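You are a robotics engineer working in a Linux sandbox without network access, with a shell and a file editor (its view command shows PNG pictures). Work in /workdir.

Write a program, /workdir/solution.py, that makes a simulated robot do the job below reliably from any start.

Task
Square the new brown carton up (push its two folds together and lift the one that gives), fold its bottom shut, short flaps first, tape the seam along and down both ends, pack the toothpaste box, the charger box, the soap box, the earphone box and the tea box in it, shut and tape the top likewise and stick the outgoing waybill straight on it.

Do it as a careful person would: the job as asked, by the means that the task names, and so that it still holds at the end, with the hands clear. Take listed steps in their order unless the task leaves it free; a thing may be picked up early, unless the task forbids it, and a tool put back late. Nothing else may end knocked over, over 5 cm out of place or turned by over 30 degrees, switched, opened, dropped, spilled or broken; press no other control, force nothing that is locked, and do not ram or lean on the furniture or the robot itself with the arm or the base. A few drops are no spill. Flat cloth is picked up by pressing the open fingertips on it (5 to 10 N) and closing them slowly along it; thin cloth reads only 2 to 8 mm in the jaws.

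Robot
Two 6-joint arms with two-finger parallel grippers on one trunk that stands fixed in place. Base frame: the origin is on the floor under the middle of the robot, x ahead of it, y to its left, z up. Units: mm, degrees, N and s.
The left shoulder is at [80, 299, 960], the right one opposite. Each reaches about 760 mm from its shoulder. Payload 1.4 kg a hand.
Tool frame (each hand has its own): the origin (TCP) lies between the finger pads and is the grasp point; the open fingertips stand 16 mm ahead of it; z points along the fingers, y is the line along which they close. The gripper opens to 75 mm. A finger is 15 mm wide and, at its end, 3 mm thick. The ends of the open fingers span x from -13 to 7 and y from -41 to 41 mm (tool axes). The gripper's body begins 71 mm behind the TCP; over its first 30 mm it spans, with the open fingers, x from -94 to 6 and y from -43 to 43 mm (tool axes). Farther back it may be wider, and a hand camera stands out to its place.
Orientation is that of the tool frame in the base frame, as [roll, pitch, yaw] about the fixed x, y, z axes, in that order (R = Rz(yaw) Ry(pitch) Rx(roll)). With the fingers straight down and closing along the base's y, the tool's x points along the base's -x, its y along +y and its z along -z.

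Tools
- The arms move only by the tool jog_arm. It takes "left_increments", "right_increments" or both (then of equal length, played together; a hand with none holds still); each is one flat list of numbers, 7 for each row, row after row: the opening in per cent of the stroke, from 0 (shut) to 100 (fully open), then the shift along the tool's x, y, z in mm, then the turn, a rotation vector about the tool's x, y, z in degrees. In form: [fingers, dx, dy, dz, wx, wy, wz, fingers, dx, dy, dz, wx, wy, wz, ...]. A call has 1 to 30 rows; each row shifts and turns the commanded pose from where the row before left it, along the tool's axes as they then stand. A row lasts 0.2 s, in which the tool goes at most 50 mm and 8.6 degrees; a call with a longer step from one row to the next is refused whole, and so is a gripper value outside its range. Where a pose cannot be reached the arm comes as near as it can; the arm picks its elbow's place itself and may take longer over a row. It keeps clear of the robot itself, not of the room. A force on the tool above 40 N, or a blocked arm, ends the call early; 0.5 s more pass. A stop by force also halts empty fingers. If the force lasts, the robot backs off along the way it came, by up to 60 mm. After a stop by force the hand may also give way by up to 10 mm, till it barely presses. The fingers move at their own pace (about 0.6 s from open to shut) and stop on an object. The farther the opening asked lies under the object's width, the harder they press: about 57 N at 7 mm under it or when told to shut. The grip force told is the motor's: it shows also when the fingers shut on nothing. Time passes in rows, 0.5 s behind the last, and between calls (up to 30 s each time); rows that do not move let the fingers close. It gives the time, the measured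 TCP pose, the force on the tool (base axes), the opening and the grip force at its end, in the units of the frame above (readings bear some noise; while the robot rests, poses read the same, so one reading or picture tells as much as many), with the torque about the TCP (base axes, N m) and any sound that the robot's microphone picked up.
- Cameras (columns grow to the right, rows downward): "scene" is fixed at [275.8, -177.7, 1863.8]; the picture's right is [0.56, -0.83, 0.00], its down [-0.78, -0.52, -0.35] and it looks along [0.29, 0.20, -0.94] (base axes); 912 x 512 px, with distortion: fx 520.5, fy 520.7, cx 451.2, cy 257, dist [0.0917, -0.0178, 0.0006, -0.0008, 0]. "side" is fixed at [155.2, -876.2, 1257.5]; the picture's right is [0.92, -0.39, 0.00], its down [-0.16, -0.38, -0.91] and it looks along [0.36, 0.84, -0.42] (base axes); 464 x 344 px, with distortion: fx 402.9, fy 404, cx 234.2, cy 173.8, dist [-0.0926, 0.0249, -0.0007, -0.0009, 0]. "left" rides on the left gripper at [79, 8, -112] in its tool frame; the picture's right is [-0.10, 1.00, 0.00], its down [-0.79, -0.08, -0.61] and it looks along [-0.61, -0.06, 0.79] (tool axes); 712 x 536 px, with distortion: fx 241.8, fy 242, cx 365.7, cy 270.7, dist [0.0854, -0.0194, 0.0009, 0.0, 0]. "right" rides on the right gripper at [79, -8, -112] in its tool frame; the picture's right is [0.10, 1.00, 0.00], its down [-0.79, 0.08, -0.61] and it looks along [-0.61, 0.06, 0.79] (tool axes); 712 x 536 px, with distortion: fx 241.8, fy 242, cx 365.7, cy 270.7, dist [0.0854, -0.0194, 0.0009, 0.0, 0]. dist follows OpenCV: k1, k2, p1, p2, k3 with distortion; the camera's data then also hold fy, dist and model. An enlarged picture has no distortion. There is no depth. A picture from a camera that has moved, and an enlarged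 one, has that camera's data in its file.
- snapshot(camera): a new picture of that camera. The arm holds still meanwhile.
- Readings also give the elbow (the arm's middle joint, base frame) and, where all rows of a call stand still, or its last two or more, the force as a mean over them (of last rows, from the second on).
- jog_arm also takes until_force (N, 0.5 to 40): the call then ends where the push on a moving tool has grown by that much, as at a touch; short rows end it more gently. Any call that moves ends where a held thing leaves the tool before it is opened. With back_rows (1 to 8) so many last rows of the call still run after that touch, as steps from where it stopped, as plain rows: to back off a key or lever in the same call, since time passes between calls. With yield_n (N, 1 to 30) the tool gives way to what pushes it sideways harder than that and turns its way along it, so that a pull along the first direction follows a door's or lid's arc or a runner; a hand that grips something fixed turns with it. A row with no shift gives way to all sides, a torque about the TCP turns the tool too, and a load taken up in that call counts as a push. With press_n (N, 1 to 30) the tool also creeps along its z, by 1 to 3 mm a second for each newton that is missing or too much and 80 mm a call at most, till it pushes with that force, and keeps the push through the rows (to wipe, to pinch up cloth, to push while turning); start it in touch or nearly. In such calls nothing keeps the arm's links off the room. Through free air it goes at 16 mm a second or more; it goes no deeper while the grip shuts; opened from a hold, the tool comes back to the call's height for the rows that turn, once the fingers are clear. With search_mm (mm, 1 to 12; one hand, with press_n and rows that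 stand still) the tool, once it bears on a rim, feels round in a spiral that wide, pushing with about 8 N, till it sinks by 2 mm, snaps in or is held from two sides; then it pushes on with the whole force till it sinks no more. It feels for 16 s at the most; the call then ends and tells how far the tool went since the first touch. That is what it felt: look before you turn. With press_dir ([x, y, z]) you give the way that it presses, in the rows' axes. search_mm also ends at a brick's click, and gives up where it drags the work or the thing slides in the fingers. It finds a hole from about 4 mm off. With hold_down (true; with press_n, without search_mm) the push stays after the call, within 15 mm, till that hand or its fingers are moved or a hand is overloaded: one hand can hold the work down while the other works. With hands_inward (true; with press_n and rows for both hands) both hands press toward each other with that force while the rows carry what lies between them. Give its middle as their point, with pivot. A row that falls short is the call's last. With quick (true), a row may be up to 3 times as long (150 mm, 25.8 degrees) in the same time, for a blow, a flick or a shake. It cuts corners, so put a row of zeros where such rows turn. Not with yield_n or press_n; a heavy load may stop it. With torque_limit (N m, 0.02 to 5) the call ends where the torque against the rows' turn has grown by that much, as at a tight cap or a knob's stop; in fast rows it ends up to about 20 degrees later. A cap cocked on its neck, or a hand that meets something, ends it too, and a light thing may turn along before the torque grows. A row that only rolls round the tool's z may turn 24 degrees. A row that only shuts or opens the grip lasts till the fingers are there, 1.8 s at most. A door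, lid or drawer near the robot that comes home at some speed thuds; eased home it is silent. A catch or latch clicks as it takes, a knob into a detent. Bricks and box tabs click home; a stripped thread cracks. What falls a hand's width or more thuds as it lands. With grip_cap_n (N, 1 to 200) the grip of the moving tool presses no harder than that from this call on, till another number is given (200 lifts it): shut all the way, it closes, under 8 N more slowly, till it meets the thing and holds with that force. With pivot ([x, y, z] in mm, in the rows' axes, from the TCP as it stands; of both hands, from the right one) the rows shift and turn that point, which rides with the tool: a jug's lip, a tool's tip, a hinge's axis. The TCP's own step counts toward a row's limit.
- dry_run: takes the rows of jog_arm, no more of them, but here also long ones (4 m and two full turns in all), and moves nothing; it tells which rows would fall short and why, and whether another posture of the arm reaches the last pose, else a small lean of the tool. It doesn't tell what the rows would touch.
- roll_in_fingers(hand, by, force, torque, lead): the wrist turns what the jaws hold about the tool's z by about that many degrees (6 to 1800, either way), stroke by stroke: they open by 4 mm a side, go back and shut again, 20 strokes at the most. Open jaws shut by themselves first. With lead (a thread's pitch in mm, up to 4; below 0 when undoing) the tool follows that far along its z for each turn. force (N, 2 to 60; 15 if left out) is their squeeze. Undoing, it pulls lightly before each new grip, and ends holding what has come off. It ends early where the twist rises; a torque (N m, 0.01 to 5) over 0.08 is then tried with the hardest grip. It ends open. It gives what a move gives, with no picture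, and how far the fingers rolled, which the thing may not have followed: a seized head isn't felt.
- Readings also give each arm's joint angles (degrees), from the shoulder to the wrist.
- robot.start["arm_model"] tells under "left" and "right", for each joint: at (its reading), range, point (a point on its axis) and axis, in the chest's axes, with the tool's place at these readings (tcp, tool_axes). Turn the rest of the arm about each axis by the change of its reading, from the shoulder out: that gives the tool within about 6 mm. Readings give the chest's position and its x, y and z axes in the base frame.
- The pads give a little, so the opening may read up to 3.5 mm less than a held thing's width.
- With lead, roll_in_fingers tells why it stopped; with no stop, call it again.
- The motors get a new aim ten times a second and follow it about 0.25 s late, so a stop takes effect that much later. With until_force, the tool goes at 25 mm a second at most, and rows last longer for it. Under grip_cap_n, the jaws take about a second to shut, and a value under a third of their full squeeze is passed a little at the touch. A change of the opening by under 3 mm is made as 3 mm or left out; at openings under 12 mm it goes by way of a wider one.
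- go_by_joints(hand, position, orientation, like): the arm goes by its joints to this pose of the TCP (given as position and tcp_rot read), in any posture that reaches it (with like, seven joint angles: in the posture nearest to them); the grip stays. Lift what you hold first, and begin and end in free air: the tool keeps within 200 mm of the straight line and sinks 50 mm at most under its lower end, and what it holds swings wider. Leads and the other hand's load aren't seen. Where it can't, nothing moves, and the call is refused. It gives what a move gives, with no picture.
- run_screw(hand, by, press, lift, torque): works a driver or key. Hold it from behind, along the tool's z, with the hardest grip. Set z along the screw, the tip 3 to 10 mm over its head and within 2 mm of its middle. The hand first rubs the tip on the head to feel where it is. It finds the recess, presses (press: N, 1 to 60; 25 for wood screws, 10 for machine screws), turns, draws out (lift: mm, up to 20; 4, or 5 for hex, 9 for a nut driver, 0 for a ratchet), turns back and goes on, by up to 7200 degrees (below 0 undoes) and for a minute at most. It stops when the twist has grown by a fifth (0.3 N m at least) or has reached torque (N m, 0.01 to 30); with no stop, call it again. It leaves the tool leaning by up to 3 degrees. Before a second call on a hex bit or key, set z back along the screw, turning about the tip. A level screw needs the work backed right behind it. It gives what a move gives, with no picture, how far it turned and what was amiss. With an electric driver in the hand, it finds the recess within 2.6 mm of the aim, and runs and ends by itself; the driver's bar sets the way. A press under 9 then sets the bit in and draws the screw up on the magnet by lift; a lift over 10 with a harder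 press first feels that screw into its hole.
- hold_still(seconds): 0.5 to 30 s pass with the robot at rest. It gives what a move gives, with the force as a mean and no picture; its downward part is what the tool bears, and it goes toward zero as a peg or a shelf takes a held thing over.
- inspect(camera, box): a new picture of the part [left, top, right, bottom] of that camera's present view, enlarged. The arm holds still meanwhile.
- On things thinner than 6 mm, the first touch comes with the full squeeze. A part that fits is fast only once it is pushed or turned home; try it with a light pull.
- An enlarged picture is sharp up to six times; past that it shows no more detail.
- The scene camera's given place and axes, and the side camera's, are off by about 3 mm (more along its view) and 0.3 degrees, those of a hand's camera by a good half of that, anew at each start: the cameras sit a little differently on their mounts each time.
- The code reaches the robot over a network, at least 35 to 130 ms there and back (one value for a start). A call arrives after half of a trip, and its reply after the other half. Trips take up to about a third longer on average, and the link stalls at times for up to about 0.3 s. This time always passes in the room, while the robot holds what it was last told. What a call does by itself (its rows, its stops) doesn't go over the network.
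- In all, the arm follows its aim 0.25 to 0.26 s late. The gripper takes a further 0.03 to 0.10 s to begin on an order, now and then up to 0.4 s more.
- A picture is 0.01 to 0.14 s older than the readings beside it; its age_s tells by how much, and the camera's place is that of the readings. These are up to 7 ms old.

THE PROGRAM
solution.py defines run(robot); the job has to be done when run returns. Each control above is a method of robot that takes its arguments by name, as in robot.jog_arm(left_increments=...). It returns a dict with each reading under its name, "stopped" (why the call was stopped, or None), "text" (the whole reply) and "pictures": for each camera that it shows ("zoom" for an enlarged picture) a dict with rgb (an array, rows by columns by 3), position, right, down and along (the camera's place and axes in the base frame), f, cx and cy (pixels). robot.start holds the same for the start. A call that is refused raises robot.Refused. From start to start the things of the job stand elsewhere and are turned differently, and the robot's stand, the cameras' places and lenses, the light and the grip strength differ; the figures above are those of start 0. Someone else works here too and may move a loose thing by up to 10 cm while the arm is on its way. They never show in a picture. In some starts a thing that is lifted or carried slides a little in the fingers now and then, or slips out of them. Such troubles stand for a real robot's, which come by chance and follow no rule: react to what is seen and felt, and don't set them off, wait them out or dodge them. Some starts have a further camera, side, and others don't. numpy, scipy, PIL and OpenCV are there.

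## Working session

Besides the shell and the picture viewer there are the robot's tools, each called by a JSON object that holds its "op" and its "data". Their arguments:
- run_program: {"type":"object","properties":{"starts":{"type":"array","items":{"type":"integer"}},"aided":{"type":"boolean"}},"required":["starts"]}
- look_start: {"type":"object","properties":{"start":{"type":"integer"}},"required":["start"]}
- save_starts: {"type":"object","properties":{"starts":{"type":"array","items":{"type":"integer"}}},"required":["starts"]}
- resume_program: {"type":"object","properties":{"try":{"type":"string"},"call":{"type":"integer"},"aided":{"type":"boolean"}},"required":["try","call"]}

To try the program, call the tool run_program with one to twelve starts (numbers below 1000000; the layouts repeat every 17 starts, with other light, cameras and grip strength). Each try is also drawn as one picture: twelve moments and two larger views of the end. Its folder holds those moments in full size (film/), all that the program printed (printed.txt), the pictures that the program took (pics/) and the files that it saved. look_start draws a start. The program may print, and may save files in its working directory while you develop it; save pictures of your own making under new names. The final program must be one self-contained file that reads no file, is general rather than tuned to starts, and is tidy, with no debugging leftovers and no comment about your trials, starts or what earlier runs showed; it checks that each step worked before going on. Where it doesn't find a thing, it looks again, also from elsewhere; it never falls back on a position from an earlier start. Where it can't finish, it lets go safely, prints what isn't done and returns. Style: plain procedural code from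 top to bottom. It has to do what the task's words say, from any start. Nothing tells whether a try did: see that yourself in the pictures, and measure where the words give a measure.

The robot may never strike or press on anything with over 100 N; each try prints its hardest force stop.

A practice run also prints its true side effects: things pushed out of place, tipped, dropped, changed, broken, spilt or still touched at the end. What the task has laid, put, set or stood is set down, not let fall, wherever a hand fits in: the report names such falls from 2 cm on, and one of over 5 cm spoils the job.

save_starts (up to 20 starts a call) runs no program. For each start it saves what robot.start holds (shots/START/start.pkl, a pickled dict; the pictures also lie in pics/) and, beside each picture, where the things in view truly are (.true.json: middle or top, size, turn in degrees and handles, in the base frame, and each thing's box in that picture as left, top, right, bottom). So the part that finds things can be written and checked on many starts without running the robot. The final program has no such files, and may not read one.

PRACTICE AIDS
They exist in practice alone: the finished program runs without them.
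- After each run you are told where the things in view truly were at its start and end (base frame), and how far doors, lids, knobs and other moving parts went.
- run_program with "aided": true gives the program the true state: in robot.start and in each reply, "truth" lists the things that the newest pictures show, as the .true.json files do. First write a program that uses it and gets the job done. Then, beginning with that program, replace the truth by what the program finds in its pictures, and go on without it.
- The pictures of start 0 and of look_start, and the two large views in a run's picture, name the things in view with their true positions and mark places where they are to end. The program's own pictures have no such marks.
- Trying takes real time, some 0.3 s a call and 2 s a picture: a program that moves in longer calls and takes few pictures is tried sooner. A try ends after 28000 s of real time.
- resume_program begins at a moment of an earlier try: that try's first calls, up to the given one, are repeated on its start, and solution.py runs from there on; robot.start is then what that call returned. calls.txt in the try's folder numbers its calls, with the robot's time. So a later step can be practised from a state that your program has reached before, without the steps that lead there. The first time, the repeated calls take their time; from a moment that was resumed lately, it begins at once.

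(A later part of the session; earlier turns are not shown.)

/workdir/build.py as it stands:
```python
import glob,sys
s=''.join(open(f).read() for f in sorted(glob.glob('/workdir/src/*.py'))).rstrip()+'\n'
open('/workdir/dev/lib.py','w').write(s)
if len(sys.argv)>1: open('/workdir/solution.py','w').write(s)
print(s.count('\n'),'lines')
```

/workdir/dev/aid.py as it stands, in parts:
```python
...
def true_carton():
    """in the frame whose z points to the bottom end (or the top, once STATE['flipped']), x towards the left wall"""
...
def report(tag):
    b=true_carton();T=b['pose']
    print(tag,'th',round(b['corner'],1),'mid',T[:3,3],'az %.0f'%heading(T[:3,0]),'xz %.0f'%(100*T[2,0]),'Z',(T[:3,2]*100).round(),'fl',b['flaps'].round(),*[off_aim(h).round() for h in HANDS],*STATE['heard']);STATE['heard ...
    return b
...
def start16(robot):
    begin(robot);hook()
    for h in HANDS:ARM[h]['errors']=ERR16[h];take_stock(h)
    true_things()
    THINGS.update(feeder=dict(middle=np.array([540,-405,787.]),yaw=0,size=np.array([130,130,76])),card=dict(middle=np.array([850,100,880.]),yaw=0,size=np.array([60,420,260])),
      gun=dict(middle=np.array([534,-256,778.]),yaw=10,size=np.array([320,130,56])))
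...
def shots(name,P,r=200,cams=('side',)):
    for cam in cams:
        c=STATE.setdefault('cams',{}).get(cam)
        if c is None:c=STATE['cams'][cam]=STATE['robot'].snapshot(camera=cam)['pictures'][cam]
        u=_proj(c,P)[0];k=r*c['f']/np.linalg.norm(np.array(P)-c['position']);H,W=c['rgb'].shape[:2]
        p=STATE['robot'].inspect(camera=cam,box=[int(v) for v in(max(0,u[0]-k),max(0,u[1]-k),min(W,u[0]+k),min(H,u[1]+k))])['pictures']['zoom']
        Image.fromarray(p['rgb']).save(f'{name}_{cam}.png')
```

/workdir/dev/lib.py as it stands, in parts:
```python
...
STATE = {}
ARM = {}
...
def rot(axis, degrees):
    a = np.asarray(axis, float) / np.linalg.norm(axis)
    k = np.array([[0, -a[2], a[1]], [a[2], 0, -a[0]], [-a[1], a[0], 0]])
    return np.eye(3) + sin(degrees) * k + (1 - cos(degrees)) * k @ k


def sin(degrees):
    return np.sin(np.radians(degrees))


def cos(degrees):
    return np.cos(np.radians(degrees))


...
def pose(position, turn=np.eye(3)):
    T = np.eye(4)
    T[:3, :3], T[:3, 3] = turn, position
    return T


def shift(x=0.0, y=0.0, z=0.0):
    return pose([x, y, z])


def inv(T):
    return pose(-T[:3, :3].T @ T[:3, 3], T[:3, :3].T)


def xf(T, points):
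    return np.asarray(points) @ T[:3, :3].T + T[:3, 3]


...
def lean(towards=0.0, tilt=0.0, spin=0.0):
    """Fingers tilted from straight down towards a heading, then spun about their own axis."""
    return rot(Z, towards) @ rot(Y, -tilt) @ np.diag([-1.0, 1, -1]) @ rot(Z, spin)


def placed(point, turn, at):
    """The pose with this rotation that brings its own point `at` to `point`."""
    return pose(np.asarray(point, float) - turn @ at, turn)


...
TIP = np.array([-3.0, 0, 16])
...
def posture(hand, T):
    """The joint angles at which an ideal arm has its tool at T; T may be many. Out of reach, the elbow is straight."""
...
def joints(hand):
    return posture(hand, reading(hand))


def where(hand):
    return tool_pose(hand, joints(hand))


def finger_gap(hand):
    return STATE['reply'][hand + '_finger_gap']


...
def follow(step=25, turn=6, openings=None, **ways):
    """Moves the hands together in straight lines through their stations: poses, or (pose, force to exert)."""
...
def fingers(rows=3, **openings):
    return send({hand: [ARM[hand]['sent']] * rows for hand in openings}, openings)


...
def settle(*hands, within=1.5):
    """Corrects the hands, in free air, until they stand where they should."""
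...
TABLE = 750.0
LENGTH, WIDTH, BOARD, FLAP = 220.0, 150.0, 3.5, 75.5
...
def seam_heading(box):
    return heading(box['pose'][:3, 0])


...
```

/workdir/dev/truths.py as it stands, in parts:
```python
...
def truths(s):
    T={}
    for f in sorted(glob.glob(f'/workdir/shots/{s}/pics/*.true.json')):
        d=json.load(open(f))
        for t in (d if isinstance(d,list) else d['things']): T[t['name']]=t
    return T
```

```bash
cd /workdir; cat src/c_carton.py src/d_see.py src/e_open.py dev/aid.py; cat solution.py
```

```text
# ---------------------------------------------------------------- the carton's model
# Its frame lies in its middle: x along the long walls, z towards the end that is being worked on.
# Walls and flaps are numbered short +x, short -x, long +y, long -y; flaps 4 to 7 are at the other end.

TABLE = 750.0
LENGTH, WIDTH, BOARD, FLAP = 220.0, 150.0, 3.5, 75.5
HALF_HEIGHT = (47.0, 47.0, 50.5, 50.5)
HALF_SPAN = (WIDTH / 2, WIDTH / 2, LENGTH / 2, LENGTH / 2)
LID = 54.0


def carton(T, corner=90.0, flaps=np.zeros(8)):
    return dict(pose=T, corner=corner, flaps=np.array(flaps, float))


def wall_frame(k, corner=90.0):
    """In the middle of a wall's inner face: x along the wall, y outward."""
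    half_turn = pose(np.zeros(3), rot(Z, 180 * (k % 2)))
    if k < 2:
        return half_turn @ pose(LENGTH / 2 * X, rot(Z, corner - 180))
    return half_turn @ pose(rot(Z, corner) @ X * WIDTH / 2)


def flap_frame(k, fold, corner=90.0):
    """In the middle of a flap's crease, on its inner face: x along the crease, y outward, z to its edge."""
    end = pose(np.zeros(3), rot(Y, 180 * (k // 4)))
    return wall_frame(k % 4, corner) @ end @ pose(HALF_HEIGHT[k % 4] * Z, rot(X, fold))


def panels(box):
    """The four walls and eight flaps, as blocks."""
    found = []
    for k in range(4):
        T = box['pose'] @ wall_frame(k, box['corner'])
        found.append((xf(T, Y * BOARD / 2), T[:3, :3], np.array([HALF_SPAN[k], BOARD / 2, HALF_HEIGHT[k]])))
    for k in range(8):
        T = box['pose'] @ flap_frame(k, box['flaps'][k], box['corner'])
        found.append((xf(T, [0, BOARD / 2, FLAP / 2]), T[:3, :3], np.array([HALF_SPAN[k % 4] - 2.5, BOARD / 2, FLAP / 2])))
    return found


CUBE = np.array([[i, j, k] for i in (-1, 1) for j in (-1, 1) for k in (-1, 1)], float)


def corners(blocks):
    return np.array([middle + (CUBE * half) @ turn.T for middle, turn, half in blocks])


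def set_down(box, spot, turn, lift=0.0):
    """The carton turned thus, with its middle over the spot and its lowest point `lift` over the table."""
    lowest = corners(panels({**box, 'pose': pose(np.zeros(3), turn)}))[..., 2].min()
    return {**box, 'pose': pose([spot[0], spot[1], TABLE + lift - lowest], turn)}


def on_face(frame, turn, at, fingers_apart=0.0):
    """The tool pose with this rotation whose fingertips rest on a panel's outer face, at its point (x, z)."""
    tips = np.array([[x, y * (fingers_apart / 2 + 3), 0] for x in (-7.5, 7.5) for y in (-1, 1)]) @ turn.T
    return placed(xf(frame, [at[0], BOARD - (tips @ frame[:3, 1]).min(), at[1]]), turn, TIP)


THINGS = {}


# ---------------------------------------------------------------- handling the carton

ROBOT = [block([0, 0, 860], 0, [256, 880, 64]), block([-50, 0, 1300], 0, [70, 70, 900]),
         block([60, 300, 940], 0, [100, 100, 120]), block([60, -300, 940], 0, [100, 100, 120])]
ROOM = ROBOT + [block([700, 0, TABLE - 50], 0, [1100, 3000, 100]), block([500, 730, 1000], 0, [1500, 300, 1000]),
                block([170, 530, 1021], 0, [170, 90, 40])]
SEAM = 112.0


def surroundings(*but):
    """Everything that an arm has to keep clear of, but for the things named."""
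    blocks = ROOM + [block(thing['middle'], thing['yaw'], thing['size']) for name, thing in THINGS.items() if name not in but]
    return blocks if 'carton' in but else blocks + panels(STATE['carton'])


def choose(what, options, scores):
    best = int(np.argmax(scores))
    print(what, round(scores[best]), options[best])
    if scores[best] < -2:
        fail(f'no room to {what}')
    return options[best]


def park(hand, opening=None):
    travel(hand, pose([200, 300 * SIDE[hand], 1010], lean()), surroundings(), opening)


def bring(poses, opening):
    """Takes both hands to their poses, first the one whose place is the freer."""
    first, second = sorted(poses, key=lambda hand: -clearance(hand, solve(hand, poses[hand]), [], 40, None, other_arm(hand))[0])
    if clearance(first, solve(first, poses[first]), [], 40, None, other_arm(first))[0] < 15:
        park(second)
    for hand in (first, second):
        travel(hand, poses[hand], surroundings(), opening[hand] if isinstance(opening, dict) else opening)
    settle(*poses)


def seam_heading(box):
    return heading(box['pose'][:3, 0])


def square_up():
    """Pushes the folds together, lifts the right one and bends the walls well past square, since they spring back."""
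    box = STATE['carton']
    yaw, corner = seam_heading(box) - 90, box['corner']
    F = pose(box['pose'][:3, 3] * [1, 1, 0] + TABLE * Z, rot(Z, yaw)) @ shift(0, (LENGTH + WIDTH * cos(corner)) / 2)
    along = F[:3, 1]

    def left_at(pitch, slide, up):
        return F @ placed([0, -slide, up], rot(Y, -pitch) @ rot(X, -35) @ lean(), TIP)

    def right_at(pitch, slide, angle, up=0):
        place = [0, -slide - LENGTH - 3 - WIDTH * cos(angle), 138 * sin(angle) - 1 + up]
        return F @ placed(place, rot(Y, -pitch) @ rot(X, 24) @ lean(), TIP - 20 * Y)

    pitches = [0, 8, 16, 24, 32]
    free = surroundings('carton')
    low = choose('reach the left fold', pitches, rate('left', [[left_at(p, -12, 0), left_at(p, 60, 0)] for p in pitches], free, 0))
    high = choose('reach the right fold', pitches,
                  rate('right', [[right_at(p, -10, corner)] + [right_at(p, 60, a) for a in (90, 135)] for p in pitches], free, 40))
    bring({'left': left_at(low, -12, 35), 'right': right_at(high, 10, corner, 35)}, {'left': 0, 'right': 53})
    follow(10, left=left_at(low, -12, -4), right=right_at(high, 10, corner, -4))
    stations = [(0, 3, 0, 0), (0, 22, 0, 0), (3, 22, 8, 0), (10, 22, 12, 0), (15, 18, 10, 0), (25, 12, 8, 5), (40, 8, 5, 25),
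                (60, 6, 0, 45), (80, 4, 0, 60), (97, 3, 0, 60)]
    stations = [(max(angle, corner - 2), force, up, slide) for angle, force, up, slide in stations]
    for part in(stations[:2],stations[2:5],stations[5:8],stations[8:]):
      follow(10, left=[(left_at(low, slide, -4), -force * along) for _, force, _, slide in part],
           right=[(right_at(high, slide, angle, up), force * along - np.clip(angle - 55, 0, 42) / 6 * Z) for angle, force, up, slide in part])
      report('open')
    follow(20, left=[left_at(low, 40, 5), left_at(low, -20, 60)])
    STATE['carton'] = set_down({**box, 'corner': 125}, xf(F, [0, -130, 0]), box['pose'][:3, :3])
    park('left')
    follow(10, right=[(right_at(high, 60, angle), -3 * Z) for angle in (110, 120, 130, 138)])
    report('over')
    wait(10)
    follow(10, right=[right_at(high, 60, angle, 5) for angle in (125, 110, 95, 80)] + [right_at(high, 60, 80, 50)])
    find_carton()


def carry(spot, seam, roll=0, corner=None):
    """Takes the carton between both hands by its short walls, and sets it down turned and rolled about its length."""
    box = STATE['carton']
    T, start = box['pose'], seam_heading(box)
    tilt = rot(Z, -start) @ T[:3, :3]
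    corner = corner or box['corner']

    def at(t, lift):
        bent = {**box, 'corner': box['corner'] * (1 - t) + corner * t}
        return set_down(bent, T[:2, 3] * (1 - t) + np.array(spot) * t, rot(Z, start + (seam - start) * t) @ rot(X, roll * t) @ tilt, lift)

    lift = 25 if roll else 14
    way = [box] + [at(t, lift) for t in np.linspace(0, 1, 7 if roll else 3)] + [at(1, -3)]
    walls, grips = {}, {}
    options = [(slant, turn, flip) for slant in (20, 30, 40, 50) for turn in range(0, 360, 15) for flip in (1, -1)]

    def grip(slant, turn, flip):
        towards = rot(Y, turn) @ X
        return on_face(np.eye(4), axes(towards * sin(slant) - Y * cos(slant), flip * np.cross(Y, towards)), (0, 0), 55)

    for k, hand in enumerate(HANDS):
        walls[hand] = np.array([b['pose'] @ wall_frame(k, b['corner']) for b in way])
        ways = np.array([walls[hand] @ grip(*option) for option in options])
        scores = np.minimum(rate(hand, ways, surroundings('carton'), 55), rate(hand, ways[:, :1], panels(box), 55))
        grips[hand] = grip(*choose('take the carton by its ends', options, scores))

    def off(k, gap):
        return {hand: walls[hand][k] @ shift(0, gap) @ grips[hand] for hand in HANDS}

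    def pressed(ks, force):
        return {hand: [(walls[hand][k] @ grips[hand], -force * walls[hand][k][:3, 1]) for k in ks] for hand in HANDS}

    bring(off(0, 22), 73)
    follow(8, **pressed([0], 10))
    report('squeezed')
    follow(12, 4, **pressed(range(1, len(way) - 1), 10))
    report('carried')
    follow(6, **pressed([-1], 10))
    report('down')
    follow(8, **off(-1, 25))
    find_carton()
from lib import *
import lib, pickle, time
from PIL import Image
np.set_printoptions(precision=1,suppress=True,linewidth=170)
ERR16={'left':np.array([0.02,0.13,0.12,-0.37,-0.12,-0.43,-2.,0.09,-0.53]),'right':np.array([0.43,0.36,-0.42,0.25,0.94,-1.0,0.32,0.8,0.])}
TR={}
def truths(cams=('scene','side')):
    seen={}
    for c in cams:
        try: seen.update({t['name']:t for t in STATE['robot'].snapshot(camera=c)['truth']})
        except STATE['robot'].Refused: pass
    TR.update(seen);return seen
def true_carton():
    """in the frame whose z points to the bottom end (or the top, once STATE['flipped']), x towards the left wall"""
    t=truths();n='new brown carton';get=lambda s:t.get((n+' '+s).strip())
    sides=['left','right','back','front']
    P=[get('left wall'),get('right wall'),get('back wall'),get('')]+[get(f'{s} {e} flap') for e in('bottom','top') for s in sides]
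    old=STATE.get('true flaps',np.zeros(8));fl=np.array([p['now'] if p else o for p,o in zip(P[4:],old)]);STATE['true flaps']=fl
    th=P[0]['now'] if P[0] else P[1]['now'] if P[1] else 180-P[2]['now'] if P[2] else STATE.get('true corner',90.);STATE['true corner']=th
    # x to the left wall, z to the bottom: y points from the back wall to the front wall
    order=[0,1,3,2];P=[P[4*j+i] for j in range(3) for i in order];fl=fl[[0,1,3,2,4,5,7,6]]
    C=np.array([b[0] for b in panels(carton(np.eye(4),th,fl))]);k=[i for i,p in enumerate(P) if p]
    A=C[k];B=np.array([P[i]['centre'] for i in k])
    R=Rotation.align_vectors(B-B.mean(0),A-A.mean(0))[0].as_matrix();T=pose(B.mean(0)-R@A.mean(0),R)
    if STATE.get('flipped'):T=T@pose([0,0,0],rot(X,180));th=180-th;fl=fl[[5,4,7,6,1,0,3,2]]
    return carton(T,th,fl)
def report(tag):
    b=true_carton();T=b['pose']
    print(tag,'th',round(b['corner'],1),'mid',T[:3,3],'az %.0f'%heading(T[:3,0]),'xz %.0f'%(100*T[2,0]),'Z',(T[:3,2]*100).round(),'fl',b['flaps'].round(),*[off_aim(h).round() for h in HANDS],*STATE['heard']);STATE['heard'].clear()
    return b
def true_things():
    t=truths()
    for k,v in t.items():
        if k.endswith(' box'):THINGS[k]=dict(middle=np.array(v['centre']),yaw=v['yaw'],size=np.array(v['size']))
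def fake_find():
    b=report('seen');T=b['pose'];az=heading(T[:3,0]);R=rot(Z,-az)@T[:3,:3]
    a=np.degrees(np.arctan2(R[2,1],R[1,1]));STATE['carton']=set_down(b,T[:2,3],rot(Z,az)@rot(X,90*round(a/90)));return STATE['carton']
def hook():
    lib.report=report;lib.find_carton=fake_find
def start16(robot):
    begin(robot);hook()
    for h in HANDS:ARM[h]['errors']=ERR16[h];take_stock(h)
    true_things()
    THINGS.update(feeder=dict(middle=np.array([540,-405,787.]),yaw=0,size=np.array([130,130,76])),card=dict(middle=np.array([850,100,880.]),yaw=0,size=np.array([60,420,260])),
      gun=dict(middle=np.array([534,-256,778.]),yaw=10,size=np.array([320,130,56])))
def save(name='state'):
    pickle.dump((ARM,THINGS,{k:v for k,v in STATE.items() if k not in('robot','reply')}),open(name+'.pkl','wb'));print('saved',name,'at',STATE['reply']['clock'])
def restore(robot,path):
    begin(robot);hook();a,t,s=pickle.load(open('/workdir/runs/'+path+'.pkl','rb'));ARM.update(a);THINGS.update(t);STATE.update(s)
def _proj(c,P):
    q=(np.atleast_2d(P)-c['position'])@np.array([c['right'],c['down'],c['along']]).T
    return q[:,:2]/q[:,2:]*c['f']+[c['cx'],c['cy']]
def shots(name,P,r=200,cams=('side',)):
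    for cam in cams:
        c=STATE.setdefault('cams',{}).get(cam)
        if c is None:c=STATE['cams'][cam]=STATE['robot'].snapshot(camera=cam)['pictures'][cam]
        u=_proj(c,P)[0];k=r*c['f']/np.linalg.norm(np.array(P)-c['position']);H,W=c['rgb'].shape[:2]
        p=STATE['robot'].inspect(camera=cam,box=[int(v) for v in(max(0,u[0]-k),max(0,u[1]-k),min(W,u[0]+k),min(H,u[1]+k))])['pictures']['zoom']
        Image.fromarray(p['rgb']).save(f'{name}_{cam}.png')
import sys; sys.path.insert(0,'/workdir/dev')
from aid import *
def run(robot):
    start16(robot);first=[1]
    def trial(lroll,lpitch,rroll,rpitch,z,forces,down=5):
        box=STATE['carton']=true_carton();yaw,corner=seam_heading(box)-90,box['corner']
        F = pose(box['pose'][:3, 3] * [1, 1, 0] + TABLE * Z, rot(Z, yaw)) @ shift(0, (LENGTH + WIDTH * cos(corner)) / 2);along=F[:3,1]
        L=lambda s,up:F@placed([0,-s,up],rot(Y,-lpitch)@rot(X,-lroll)@lean(),TIP)
        R=lambda s,up:F@placed([0,-s-370,up],rot(Y,-rpitch)@rot(X,rroll)@lean(),TIP)
        if first:follow(30,openings={'left':0,'right':0},left=L(-12,35),right=R(12,35));first.clear()
        follow(10,left=L(-10,8),right=R(8,z));settle('left','right',within=0.8)
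        follow(10,left=L(-6,-2),right=R(5,z));follow(10,left=(L(-2,0),-3*along-down*Z),right=(R(2,z),3*along))
        zz=lambda:'(%.1f %.1f)'%tuple(xf(where(h),TIP)[2]-750 for h in HANDS)
        o=[zz()];o0=xf(where('right'),TIP)[2]-750
        for f in forces:
            for up in(o0,o0+14):
                follow(10,left=(L(0,0),-f*along-down*Z),right=(R(0,up),f*along))
                if up>o0:b=true_carton();o+=['F%d th %.1f xz %.0f'%(f,b['corner'],100*b['pose'][2,0]),zz()]
            if b['corner']>4:break
        print(lroll,lpitch,rroll,rpitch,z,*o)
        follow(10,left=(L(0,0),-3*along),right=(R(0,z-4),3*along))
        follow(10,left=L(-10,4),right=R(10,z))
    for z in(4,6,8,10):trial(30,0,35,0,z,(12,18,24))
    for lr,lp in((20,0),(35,15),(45,0)):trial(lr,lp,5,8,3,(12,18))
    report('end')
```

```bash
cd /workdir; cat dev/truths.py; python3 - <<'E'
import sys; sys.path.insert(0,'dev')
from truths import truths
for s in range(17):
    t=truths(s)
    print(s,[ (k[17:],v.get('now')) for k,v in t.items() if 'carton' in k and 'wall' in k], [v.get('now') for k,v in t.items() if 'carton' in k and 'flap' in k])
E
cat runs/041_start16/printed.txt | tail -12; tail -8 runs/040_start16/printed.txt; head -c 1200 runs/040_start16/calls.txt
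```

```text
import json,glob
def truths(s):
    T={}
    for f in sorted(glob.glob(f'/workdir/shots/{s}/pics/*.true.json')):
        d=json.load(open(f))
        for t in (d if isinstance(d,list) else d['things']): T[t['name']]=t
    return T
0 [('left wall', 2.0), ('back wall', 178.0)] [0.0, 0.0, 0.0, -0.0, 0.0]
1 [('back wall', 178.0), ('right wall', 2.0), ('left wall', 2.0)] [0.0, -0.0, 0.0, 0.0, 0.0]
2 [('back wall', 178.0), ('left wall', 2.0)] [0.0, -0.0, 0.0, 0.0, 0.0, 0.0]
3 [('left wall', 2.0)] [0.0, 0.0, 0.0, 0.0, -0.0]
4 [('back wall', 178.0), ('left wall', 2.0)] [0.0, 0.0, 0.0, -0.0, 0.0, 0.0]
5 [('back wall', 178.0), ('right wall', 2.0), ('left wall', 2.0)] [0.0, -0.0, 0.0, 0.0, 0.0]
6 [('left wall', 2.0)] [0.0, 0.0, 0.0, 0.0]
7 [('back wall', 178.0), ('right wall', 2.0), ('left wall', 2.0)] [0.0, -0.0, 0.0, 0.0, 0.0]
8 [('back wall', 178.0), ('right wall', 2.0)] [0.0, -0.0, 0.0, -0.0, -0.0, 0.0]
9 [('back wall', 178.0), ('right wall', 2.0)] [0.0, -0.0, 0.0, 0.0, -0.0, 0.0]
10 [('back wall', 178.0), ('right wall', 2.0), ('left wall', 2.0)] [0.0, -0.0, 0.0, 0.0, 0.0]
11 [('back wall', 178.0), ('right wall', 2.0), ('left wall', 2.0)] [0.0, -0.0, 0.0, 0.0, 0.0]
12 [('left wall', 2.0), ('back wall', 178.0), ('right wall', 2.0)] [0.0, 0.0, 0.0, -0.0, 0.0]
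13 [('back wall', 178.0), ('right wall', 2.0), ('left wall', 2.0)] [0.0, -0.0, 0.0, 0.0]
14 [('back wall', 178.0), ('right wall', 2.0), ('left wall', 2.0)] [0.0, -0.0, 0.0, 0.0, 0.0]
15 [('back wall', 178.0), ('left wall', 2.0), ('right wall', 2.0)] [0.0, 0.0, 0.0, -0.0, 0.0]
16 [('left wall', 2.0), ('back wall', 178.0), ('right wall', 2.0)] [0.0, 0.0, -0.0, 0.0]
  File "solution.py", line 23, in run
    for z in(4,6,8,10):trial(30,0,35,0,z,(12,18,24))
                       ~~~~~^^^^^^^^^^^^^^^^^^^^^^^^
  File "solution.py", line 11, in trial
    follow(10,left=L(-10,8),right=R(8,z));settle('left','right',within=0.8)
    ~~~~~~^^^^^^^^^^^^^^^^^^^^^^^^^^^^^^^
  File "/workdir/dev/lib.py", line 385, in follow
    fail(f'the {hand} arm cannot reach {T[:3, 3].round()}')
    ~~~~^^^^^^^^^^^^^^^^^^^^^^^^^^^^^^^^^^^^^^^^^^^^^^^^^^^
  File "/workdir/dev/lib.py", line 104, in fail
    raise RuntimeError(why)
RuntimeError: the right arm cannot reach [ 571. -292.  771.]
35 15 0 15 0 F 5 th 2.0 xz 0 1.8 2.1 th 2.0 xz 0 1.8 4.1 th 2.0 xz -3 1.8 16.2 7.3 -5.6
35 15 0 15 0 F 10 th 2.0 xz 1 2.2 1.9 th 2.0 xz -0 2.0 6.2 th 2.0 xz -5 2.0 21.4 12.2 -9.5
35 15 0 15 0 F 15 th 2.0 xz 0 2.7 4.0 th 2.0 xz -1 2.8 7.2 th 2.0 xz -4 2.8 21.5 15.7 -15.4
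cut short: stopped in row 7 (right hand): the arm was blocked (hand on something outside); the commanded pose is now the measured one
cut short: stopped in row 9 (right hand): the arm was blocked; the commanded pose is now the measured one
cut short: stopped in row 9 (right hand): the arm was blocked; the commanded pose is now the measured one
35 15 0 15 0 F 22 th 2.0 xz 0 1.4 1.7 th 2.0 xz 0 3.0 2.3 th 2.0 xz 0 2.7 12.8 0.2 -1.4
rest 2.0
1 0.1 s snapshot
2 0.2 s snapshot
3 0.3 s snapshot
4 0.3 s snapshot
5 3.1 s jog_arm
6 3.9 s jog_arm
7 4.6 s jog_arm
8 5.4 s jog_arm
9 6.7 s jog_arm
10 7.7 s jog_arm
11 9.2 s jog_arm
12 9.3 s snapshot
13 9.3 s snapshot
14 10.3 s jog_arm
15 10.3 s snapshot
16 10.4 s snapshot
17 11.4 s jog_arm
18 11.4 s snapshot
19 11.5 s snapshot
20 11.5 s snapshot
21 11.6 s inspect
22 11.8 s inspect
23 13.4 s jog_arm
24 16.2 s jog_arm
25 16.2 s snapshot
26 16.3 s snapshot
27 17.3 s jog_arm
28 17.3 s snapshot
29 17.4 s snapshot
30 18.3 s jog_arm
31 18.4 s snapshot
32 18.4 s snapshot
33 21.2 s jog_arm
34 23.2 s jog_arm
35 23.2 s snapshot
36 23.3 s snapshot
37 23.4 s snapshot
38 23.4 s snapshot
39 25.0 s jog_arm
40 25.8 s jog_arm
41 26.7 s jog_arm
42 28.1 s jog_arm
43 29.1 s jog_arm
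44 30.3 s jog_arm
45 30.4 s snapshot
46 30.4 s snapshot
47 31.4 s jog_arm
48 31.4 s snapshot
49 31.5 s snapshot
50 32.5 s jog_arm
51 32.5 s snapshot
52 32.6 s snapshot
53 32.6 s inspect
54 32.8 s inspect
55 34.1 s jog_arm
56 35.4 s jog_arm
57 35.5 s snapshot
58 35.5 s snapshot
59 36.5 s jog_arm
60 36.5 s snapshot
61 36.6 s snapshot
62 37.6 s jog_arm
63 37.6 s snapshot
64 37.7 s snapshot
65 39.0 s jog_arm
66 41.0 s jog_arm
6
```

```bash
cd /workdir; cat > solution.py <<'E'
import sys; sys.path.insert(0,'/workdir/dev')
from aid import *
def run(robot):
    start16(robot);first=[1]
    def trial(gap,rroll,forces,down=5):
        box=STATE['carton']=true_carton();yaw,corner=seam_heading(box)-90,box['corner']
        F = pose(box['pose'][:3, 3] * [1, 1, 0] + TABLE * Z, rot(Z, yaw)) @ shift(0, (LENGTH + WIDTH * cos(corner)) / 2);along=F[:3,1]
        L=lambda s,up:F@placed([0,-s,up],rot(X,-35)@lean(),TIP-3*Y)
        P=TIP+(gap/2+3)*Y;h=(gap+6)*sin(rroll)
        R=lambda s,up:F@placed([0,-s-370,up+h],rot(X,rroll)@lean(),P)
        if first:follow(30,openings={'left':0,'right':gap/.75},left=L(-12,35),right=R(12,35));first.clear()
        else:fingers(right=40);fingers(right=gap/.75)
        follow(10,left=L(-10,10),right=R(10,8));settle('left','right',within=0.8)
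        follow(10,left=L(-8,0),right=R(8,-3));follow(10,left=(L(-8,3),-down*Z),right=(R(8,0),-4*Z))
        zz=lambda:'(%.1f %.1f | %.1f %.1f)'%(*(xf(inv(F)@where('left'),TIP-3*Y)[1:]),*(xf(inv(F)@where('right'),P)[1:]+[370,0]))
        o=[zz()]
        follow(6,left=(L(0,3),-5*along-down*Z),right=(R(0,0),5*along-4*Z));o+=[zz()]
        for f in forces:
            follow(10,left=(L(0,3),-f*along-down*Z),right=(R(0,0),f*along-3*Z));o+=[zz()]
            follow(6,left=(L(0,3),-f*along-down*Z),right=(R(0,14),f*along))
            b=true_carton();o+=['F%d th %.1f xz %.0f'%(f,b['corner'],100*b['pose'][2,0]),zz(),'\n']
            if b['corner']>3 :break
        if gap==10 :shots('a',xf(F,[0,-370,10]),50)
        print(gap,finger_gap('right'),rroll,*o)
        follow(10,left=(L(0,3),-3*along),right=(R(0,-2),3*along))
        follow(10,left=L(-10,8),right=R(10,8))
        print('rest',true_carton()['corner'])
    for g in(10,7,13):trial(g,35,(10,14,18,24))
    report('end')
E
python3 build.py
```

```text
628 lines
```

{"op": "run_program", "data": {"starts": [16], "aided": true}}

```text
start 16: the program crashed; ended at 53 s after 69 calls; force stops 0; side effects: send carton back is still touched; send gun is still touched; picture: runs/042_start16/film.png
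truly, at the start (base frame, mm): new brown carton middle [500.0, 110.0, 752.0], turned -90.0 degrees; toothpaste box middle [378.0, 442.0, 767.0], turned -103.0 degrees; new brown carton inside top [455.0, 110.0, 828.0], turned -90.0 degrees; charger box middle [420.0, 312.0, 767.0], turned 28.0 degrees; soap box middle [568.0, 400.0, 765.0], turned 120.0 degrees; earphone box middle [683.0, 219.0, 764.0], turned 124.0 degrees; tea box middle [666.0, 398.0, 770.0], turned -55.0 degrees; outgoing waybill middle [490.0, -405.0, 825.0], turned -90.0 degrees; new brown carton back bottom flap middle [411.0, -40.0, 761.0], turned to 0.0 degrees (shut 90.0, open 0.0); new brown carton left bottom flap middle [415.0, 145.0, 758.0], turned to 0.0 degrees (shut 90.0, open 0.0); new brown carton right bottom flap middle [415.0, -75.0, 754.0], turned to -0.0 degrees (shut 90.0, open 0.0); new brown carton front bottom flap middle [411.0, 110.0, 752.0], turned to 0.0 degrees (shut 90.0, open 0.0); new brown carton left wall middle [500.0, 145.0, 758.0], turned to 2.0 degrees (shut 90.0, open 0.0); new brown carton back wall middle [500.0, -40.0, 761.0], turned to 178.0 degrees (shut 90.0, open 0.0); new brown carton right wall middle [500.0, -75.0, 754.0], turned to 2.0 degrees (shut 90.0, open 0.0); door lever middle [189.0, 572.0, 1021.0], turned to -0.0 degrees (shut 0.0, open 40.0)
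truly, at the end (base frame, mm): new brown carton middle [466.0, -87.0, 756.0], turned -70.0 degrees; toothpaste box middle [378.0, 442.0, 767.0], turned -103.0 degrees; new brown carton inside top [425.0, -105.0, 832.0], turned -70.0 degrees; charger box middle [420.0, 312.0, 767.0], turned 28.0 degrees; soap box middle [568.0, 400.0, 765.0], turned 120.0 degrees; earphone box middle [683.0, 219.0, 764.0], turned 124.0 degrees; tea box middle [666.0, 398.0, 770.0], turned -55.0 degrees; outgoing waybill middle [490.0, -435.0, 825.0], turned -112.0 degrees; new brown carton right wall middle [529.0, -262.0, 752.0], turned to 2.0 degrees (shut 90.0, open 0.0); new brown carton back wall middle [517.0, -229.0, 759.0], turned to 178.0 degrees (shut 90.0, open 0.0); new brown carton right bottom flap middle [449.0, -290.0, 752.0], turned to 0.3 degrees (shut 90.0, open 0.0); new brown carton back bottom flap middle [433.0, -259.0, 759.0], turned to 0.0 degrees (shut 90.0, open 0.0); new brown carton back top flap middle [600.0, -199.0, 759.0], turned to 0.0 degrees (shut 90.0, open 0.0); blue tape gun middle [589.0, -365.0, 779.0], turned -20.0 degrees; new brown carton left top flap middle [534.0, -26.0, 763.0], turned to 0.1 degrees (shut 90.0, open 0.0); new brown carton left wall middle [454.0, -55.0, 763.0], turned to 2.0 degrees (shut 90.0, open 0.0)
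truly, parts that move: new brown carton back bottom flap turns from 90 (shut) to 0 (open) degrees: 0 at the start, 0 to 0 on the way, 0 at the end; new brown carton left bottom flap turns from 90 (shut) to 0 (open) degrees: 0 at the start, 0 to 0 on the way, 0 at the end; new brown carton right bottom flap turns from 90 (shut) to 0 (open) degrees: -0 at the start, -0 to 0.3 on the way, 0.3 at the end; new brown carton front bottom flap turns from 90 (shut) to 0 (open) degrees: 0 at the start, 0 to 0 on the way, 0 at the end; new brown carton left wall turns from 90 (shut) to 0 (open) degrees: 2 at the start, 2 to 2 on the way, 2 at the end; new brown carton back wall turns from 90 (shut) to 0 (open) degrees: 178 at the start, 178 to 178 on the way, 178 at the end; new brown carton right wall turns from 90 (shut) to 0 (open) degrees: 2 at the start, 2 to 2 on the way, 2 at the end; door lever turns from 0 (shut) to 40 (open) degrees: -0 at the start, -0 to -0 on the way, -0 at the end
10 9.2 35 (9.2 1.8 | -5.1 28.5) (-12.1 2.0 | 6.8 26.0) (-36.8 8.0 | 27.2 20.5) F10 th 2.0 xz 1 (-36.8 7.9 | 29.2 23.0) 
 (-44.0 11.8 | 39.0 18.7) F14 th 2.0 xz 4 (-50.5 13.1 | 44.0 23.5) 
 (-52.7 13.3 | 50.0 19.6) F18 th 2.0 xz 4 (-58.3 15.7 | 54.6 23.6) 
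 (-69.0 15.6 | 73.3 23.8) F24 th 2.0 xz 6 (-88.7 24.7 | 86.6 31.4) 

rest 2.0
7 7.0 35 (11.9 0.4 | -3.8 11.6) (-1.5 0.6 | 0.3 11.9) (-20.8 5.2 | 6.9 12.6) F10 th 2.0 xz 4 (-20.6 4.9 | 8.6 14.0) 
 (-21.8 5.3 | 11.3 12.7) F14 th 2.0 xz 4 (-21.8 5.0 | 14.2 15.5) 
 (-25.4 6.3 | 23.7 14.9) F18 th 2.0 xz 4 (-31.6 9.0 | 30.8 17.6) 
 (-43.1 16.2 | 49.0 19.5) F24 th 2.0 xz 7 (-46.2 18.3 | 60.6 22.6) 

rest 2.0
Traceback (most recent call last):
  File "solution.py", line 28, in run
    for g in(10,7,13):trial(g,35,(10,14,18,24))
                      ~~~~~^^^^^^^^^^^^^^^^^^^^
  File "solution.py", line 13, in trial
    follow(10,left=L(-10,10),right=R(10,8));settle('left','right',within=0.8)
    ~~~~~~^^^^^^^^^^^^^^^^^^^^^^^^^^^^^^^^^
  File "/workdir/dev/lib.py", line 385, in follow
    fail(f'the {hand} arm cannot reach {T[:3, 3].round()}')
    ~~~~^^^^^^^^^^^^^^^^^^^^^^^^^^^^^^^^^^^^^^^^^^^^^^^^^^^
  File "/workdir/dev/lib.py", line 104, in fail
    raise RuntimeError(why)
RuntimeError: the right arm cannot reach [ 558. -350.  777.]
```

```bash
cd /workdir; cat t3.py; ls -t view | head -20; python3 - <<'E'
import sys; sys.path.insert(0,'dev')
from truths import truths
from lib import *
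for s in range(17):
    t=truths(s);c=t['new brown carton'];g=[v for k,v in t.items() if 'gun' in k];w=[v for k,v in t.items() if 'waybill' in k]
    F=pose(c['centre'],rot(Z,c['yaw']+90))@shift(0,-260,0)
    o=''
    if g:
        g=g[0];h=np.array(g['handles'][0]['at'] if 'handles' in g and isinstance(g['handles'][0],dict) and 'at' in g['handles'][0] else g['centre'])
        o=(xf(inv(F),g['centre'])[:2].round(),round(g['yaw']-c['yaw']-90))
    print(s,c['centre'][:2],c['yaw'],'gun rel right fold',o,g and g['centre'][:2],g and g['yaw'],w and (w[0]['centre'][:2],w[0]['yaw']))
print(g)
E
```

```text
import sys; sys.path.insert(0,'/workdir/dev')
from exp import *
k=3.6;xs=np.arange(900,100,-k);ys=np.arange(620,-640,-k)
G=np.stack(np.meshgrid(xs,ys,indexing='ij'),-1).reshape(-1,2);P=np.c_[G,np.full(len(G),752.)]
ims=[]
for s in range(17):
    c=pickle.load(open(f'shots/{s}/start.pkl','rb'))['pictures']['scene']
    u=proj(c,P).reshape(len(xs),len(ys),2).astype('f4');im=cv2.remap(c['rgb'],u[...,0],u[...,1],cv2.INTER_AREA)
    for x in range(200,900,100):
        r=int((900-x)/k);im[r,:6]=255;im[r,-6:]=255
    for y in range(-600,601,100):im[-5:,int((620-y)/k)]=255
    im[-12:,int(620/k)]=255
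    cv2.putText(im,str(s),(8,14),0,0.5,(255,255,0),1);ims.append(np.pad(im,((1,1),(1,1),(0,0))))
ims+=[ims[0]*0]*3
Image.fromarray(np.vstack([np.hstack(ims[i:i+4]) for i in range(0,20,4)])).save('view/m.png')
m.png
t16side.png
t16scene.png
t9side.png
t9scene.png
t3side.png
t3scene.png
t0side.png
t0scene.png
a.png
c26.png
c22.png
c2.png
c1.png
b.png
m2.png
m1.png
m0.png
0 [505.0, 99.0] -68.0 gun rel right fold  [] [] ([545.0, -448.0], -69.0)Traceback (most recent call last):
  File "<stdin>", line 5, in <module>
KeyError: 'new brown carton'
```

```bash
cd /workdir; python3 t3.py
```

```text
(no output)
```

View /workdir/view/m.png

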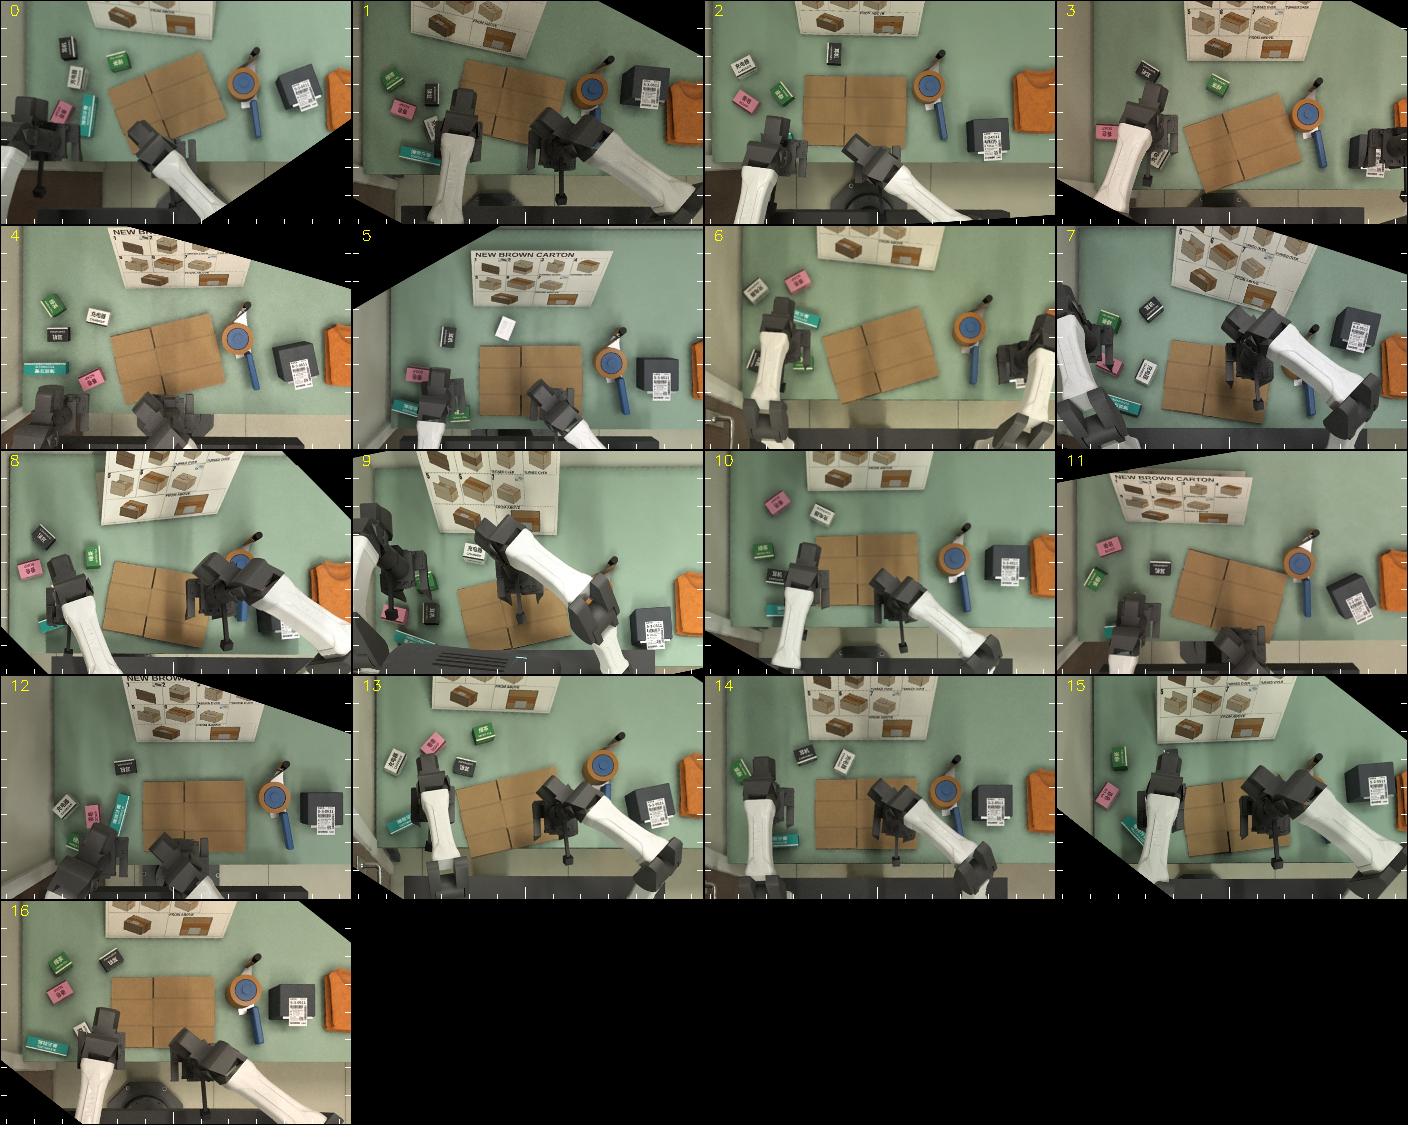

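```bash
cd /workdir
cat > solution.py <<'E'
import sys; sys.path.insert(0,'/workdir/dev')
from aid import *
def run(robot):
    start16(robot);first=[1]
    def trial(rroll,h,forces,lift,down=5):
        box=STATE['carton']=true_carton();yaw,corner=seam_heading(box)-90,box['corner']
        F = pose(box['pose'][:3, 3] * [1, 1, 0] + TABLE * Z, rot(Z, yaw)) @ shift(0, (LENGTH + WIDTH * cos(corner)) / 2);along=F[:3,1]
        L=lambda s,up:F@placed([0,-s,up],rot(X,-35)@lean(),TIP-3*Y)
        P=TIP+3*Y
        R=lambda s,up:F@placed([-30,-s-370,up],rot(X,rroll)@lean(),P)
        if first:follow(30,openings={'left':0,'right':0},left=L(-12,35),right=R(12,35));first.clear()
        follow(10,left=L(-10,10),right=R(8,8));settle('left','right',within=0.8)
        follow(6,left=L(-8,0),right=R(7,-4));follow(10,left=(L(-8,3),-down*Z),right=(R(7,0),-3*Z))
        zr=lambda:xf(inv(F)@where('right'),P)[2]
        zz=lambda:'(%.1f %.1f | %.1f %.1f)'%(*(xf(inv(F)@where('left'),TIP-3*Y)[1:]),*(xf(inv(F)@where('right'),P)[1:]+[370,0]))
        o=[zz()];z0=zr()
        if h:
            follow(6,right=R(7,z0+h));settle('right',within=0.5);o+=[zz()]
        z=z0+h
        follow(6,left=(L(-1,3),-down*Z),right=R(1,z));follow(6,left=(L(0,3),-4*along-down*Z),right=(R(0,z),4*along));o+=[zz()]
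        for f in forces:
            ok=follow(10,left=(L(0,3),-f*along-down*Z),right=(R(0,z),f*along));o+=['F%d'%f,zz()]
            if not lift:o+=[np.array(STATE['reply']['right_contact_force']),posture('right',ARM['right']['sent'])-joints('right'),'\n']
            if not ok:break
            if lift:
                ok=follow(6,left=(L(0,3),-f*along-down*Z),right=(R(0,z+14),f*along))
                b=true_carton();o+=['th %.1f xz %.0f'%(b['corner'],100*b['pose'][2,0]),zz(),'\n']
                if b['corner']>3 or not ok:break
        print(rroll,h,*o)
        follow(10,left=(L(0,3),-3*along),right=(R(0,z-2),3*along))
        follow(10,left=L(-10,8),right=R(8,8))
        b=true_carton();print('rest',b['corner']);return b['corner']>2.5
    trial(0,0,(16,20,23,26,30),0);trial(10,0,(20,23,26,30),0)
    trial(22,9,(10,14,18,22),1) or trial(14,0,(14,18,22),1) or trial(8,0,(14,18,22,25),1)
    report('end')
E
```

```text
(no output)
```

{"op": "run_program", "data": {"starts": [16], "aided": true}}

```text
start 16: the program ran to its end; ended at 107 s after 132 calls; force stops 0; side effects: send carton back is still touched; picture: runs/043_start16/film.png
truly, at the start (base frame, mm): new brown carton middle [500.0, 110.0, 752.0], turned -90.0 degrees; toothpaste box middle [378.0, 442.0, 767.0], turned -103.0 degrees; new brown carton inside top [455.0, 110.0, 828.0], turned -90.0 degrees; charger box middle [420.0, 312.0, 767.0], turned 28.0 degrees; soap box middle [568.0, 400.0, 765.0], turned 120.0 degrees; earphone box middle [683.0, 219.0, 764.0], turned 124.0 degrees; tea box middle [666.0, 398.0, 770.0], turned -55.0 degrees; outgoing waybill middle [490.0, -405.0, 825.0], turned -90.0 degrees; new brown carton back bottom flap middle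 [411.0, -40.0, 761.0], turned to 0.0 degrees (shut 90.0, open 0.0); new brown carton left bottom flap middle [415.0, 145.0, 758.0], turned to 0.0 degrees (shut 90.0, open 0.0); new brown carton right bottom flap middle [415.0, -75.0, 754.0], turned to -0.0 degrees (shut 90.0, open 0.0); new brown carton front bottom flap middle [411.0, 110.0, 752.0], turned to 0.0 degrees (shut 90.0, open 0.0); new brown carton left wall middle [500.0, 145.0, 758.0], turned to 2.0 degrees (shut 90.0, open 0.0); new brown carton back wall middle [500.0, -40.0, 761.0], turned to 178.0 degrees (shut 90.0, open 0.0); new brown carton right wall middle [500.0, -75.0, 754.0], turned to 2.0 degrees (shut 90.0, open 0.0); door lever middle [189.0, 572.0, 1021.0], turned to -0.0 degrees (shut 0.0, open 40.0)
truly, at the end (base frame, mm): new brown carton middle [462.0, -62.0, 756.0], turned -62.0 degrees; toothpaste box middle [378.0, 442.0, 767.0], turned -103.0 degrees; new brown carton inside top [424.0, -85.0, 832.0], turned -62.0 degrees; charger box middle [420.0, 312.0, 767.0], turned 28.0 degrees; soap box middle [568.0, 400.0, 765.0], turned 120.0 degrees; earphone box middle [686.0, 219.0, 764.0], turned 123.0 degrees; tea box middle [666.0, 398.0, 770.0], turned -55.0 degrees; outgoing waybill middle [490.0, -405.0, 825.0], turned -90.0 degrees; new brown carton right bottom flap middle [472.0, -266.0, 752.0], turned to 0.6 degrees (shut 90.0, open 0.0); new brown carton back bottom flap middle [453.0, -237.0, 760.0], turned to -1.0 degrees (shut 90.0, open 0.0); new brown carton back wall middle [531.0, -196.0, 759.0], turned to 178.0 degrees (shut 90.0, open 0.0); label feeder middle [526.0, -406.0, 787.0], turned -90.0 degrees; blue tape gun middle [623.0, -319.0, 779.0], turned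 -11.0 degrees; new brown carton back top flap middle [610.0, -154.0, 759.0], turned to 0.1 degrees (shut 90.0, open 0.0); new brown carton left wall middle [446.0, -31.0, 763.0], turned to 2.0 degrees (shut 90.0, open 0.0); new brown carton left bottom flap middle [371.0, -71.0, 763.0], turned to -0.1 degrees (shut 90.0, open 0.0)
truly, parts that move: new brown carton back bottom flap turns from 90 (shut) to 0 (open) degrees: 0 at the start, -2.7 to 0 on the way, -1 at the end; new brown carton left bottom flap turns from 90 (shut) to 0 (open) degrees: 0 at the start, -0.1 to 0 on the way, -0.1 at the end; new brown carton right bottom flap turns from 90 (shut) to 0 (open) degrees: -0 at the start, -0 to 3 on the way, 0.6 at the end; new brown carton front bottom flap turns from 90 (shut) to 0 (open) degrees: 0 at the start, 0 to 0.5 on the way, 0.5 at the end; new brown carton left wall turns from 90 (shut) to 0 (open) degrees: 2 at the start, 2 to 2 on the way, 2 at the end; new brown carton back wall turns from 90 (shut) to 0 (open) degrees: 178 at the start, 178 to 178 on the way, 178 at the end; new brown carton right wall turns from 90 (shut) to 0 (open) degrees: 2 at the start, 2 to 2 on the way, 2 at the end; door lever turns from 0 (shut) to 40 (open) degrees: -0 at the start, -0 to -0 on the way, -0 at the end
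cut short: stopped in row 2 (right hand): the arm was blocked; the commanded pose is now the measured one
0 0 (9.4 1.9 | -7.3 -0.1) (5.0 2.2 | 13.0 2.3) F16 (1.1 3.4 | 18.0 2.8) [ -4.9 -15.4   1. ] [  3.9   0.2  -1.5  -6.2 -13.4   3.3] 
 F20 (-0.8 3.6 | 18.7 3.3) [ -9.2 -19.9   1.6] [  5.   -0.1  -1.7  -8.4 -17.1   4. ] 
 F23 (-1.6 4.0 | 20.4 3.5) [ -2.3 -20.8   1.3] [  5.7  -0.2  -2.   -9.7 -19.9   4.6] 
 F26 (-3.2 4.6 | 21.3 3.6) [  1.  -22.9   2.2] [  6.6  -0.3  -2.3 -11.  -22.7   5.2] 
 F30 (3.2 3.7 | 7.5 3.2) [-0.3 -1.5 -0.1] [0. 0. 0. 0. 0. 0.] 

rest 2.0
10 0 (9.3 2.0 | -8.2 0.2) (3.3 2.6 | 11.5 6.5) F20 (-2.4 4.0 | 18.2 7.8) [  0.8 -16.1   2. ] [  5.   -0.   -1.5  -3.8 -12.4   1.9] 
 F23 (-3.5 4.2 | 19.3 8.0) [  3.2 -18.9   1.7] [  5.8  -0.1  -1.7  -4.8 -15.2   2.5] 
 F26 (-5.0 4.4 | 20.1 8.0) [  0.3 -21.3   2.1] [  6.7  -0.1  -2.3  -5.7 -17.9   2.8] 
 F30 (-8.1 5.7 | 21.3 8.2) [ -6.5 -26.2   1.8] [  7.7  -0.2  -2.8  -8.1 -21.3   3.2] 

rest 2.0
22 9 (8.8 2.0 | -5.0 4.5) (8.7 2.0 | -7.4 16.4) (-6.5 2.9 | 18.3 23.6) F10 (-41.6 5.4 | 46.6 32.9) th 2.0 xz 0 (-41.7 5.3 | 47.4 49.6) 
 F14 (-55.4 11.2 | 68.1 46.5) th 2.0 xz 2 (-55.3 10.9 | 66.3 57.3) 
 F18 (-75.1 18.3 | 86.3 57.0) th 2.0 xz 5 (-75.2 18.3 | 85.7 66.0) 
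 F22 (-93.7 27.9 | 105.0 66.5) th 2.0 xz 7 (-93.7 27.9 | 103.9 76.9) 

rest 2.0
14 0 (12.7 0.9 | -1.8 11.7) (-10.4 3.1 | 4.2 13.4) F14 (-18.2 4.3 | 55.2 23.3) th 2.0 xz 0 (-18.3 4.3 | 55.7 26.1) 
 F18 (-20.1 5.3 | 81.4 23.2) th 2.0 xz -0 (-19.9 5.0 | 80.1 31.8) 
 F22 (-22.0 5.7 | 99.8 28.5) th 2.0 xz -0 (-22.1 5.8 | 99.9 42.9) 

rest 2.0
8 0 (12.7 -0.9 | -7.9 5.7) (-0.3 -0.2 | -2.4 7.3) F14 (-27.8 16.7 | 59.4 14.2) th 2.0 xz 7 (-28.7 17.3 | 65.3 25.2) 
 F18 (-37.1 23.5 | 78.8 17.3) th 2.0 xz 8 (-37.3 23.7 | 85.9 23.5) 
 F22 (-45.9 31.3 | 95.4 21.4) th 2.0 xz 11 (-51.1 35.7 | 105.1 26.7) 
 F25 (-55.4 40.1 | 115.1 28.5) th 2.0 xz 14 (-60.1 44.4 | 116.9 32.7) 

rest 2.0
end th 2.0 mid [ 496.7 -129.   757.4] az 118 xz 4 Z [-89. -46.   0.] fl [-0.  1.  0. -1.  0.  0. -0.  0.] [-4.  1.  1.] [-21.   2.   0.]
```

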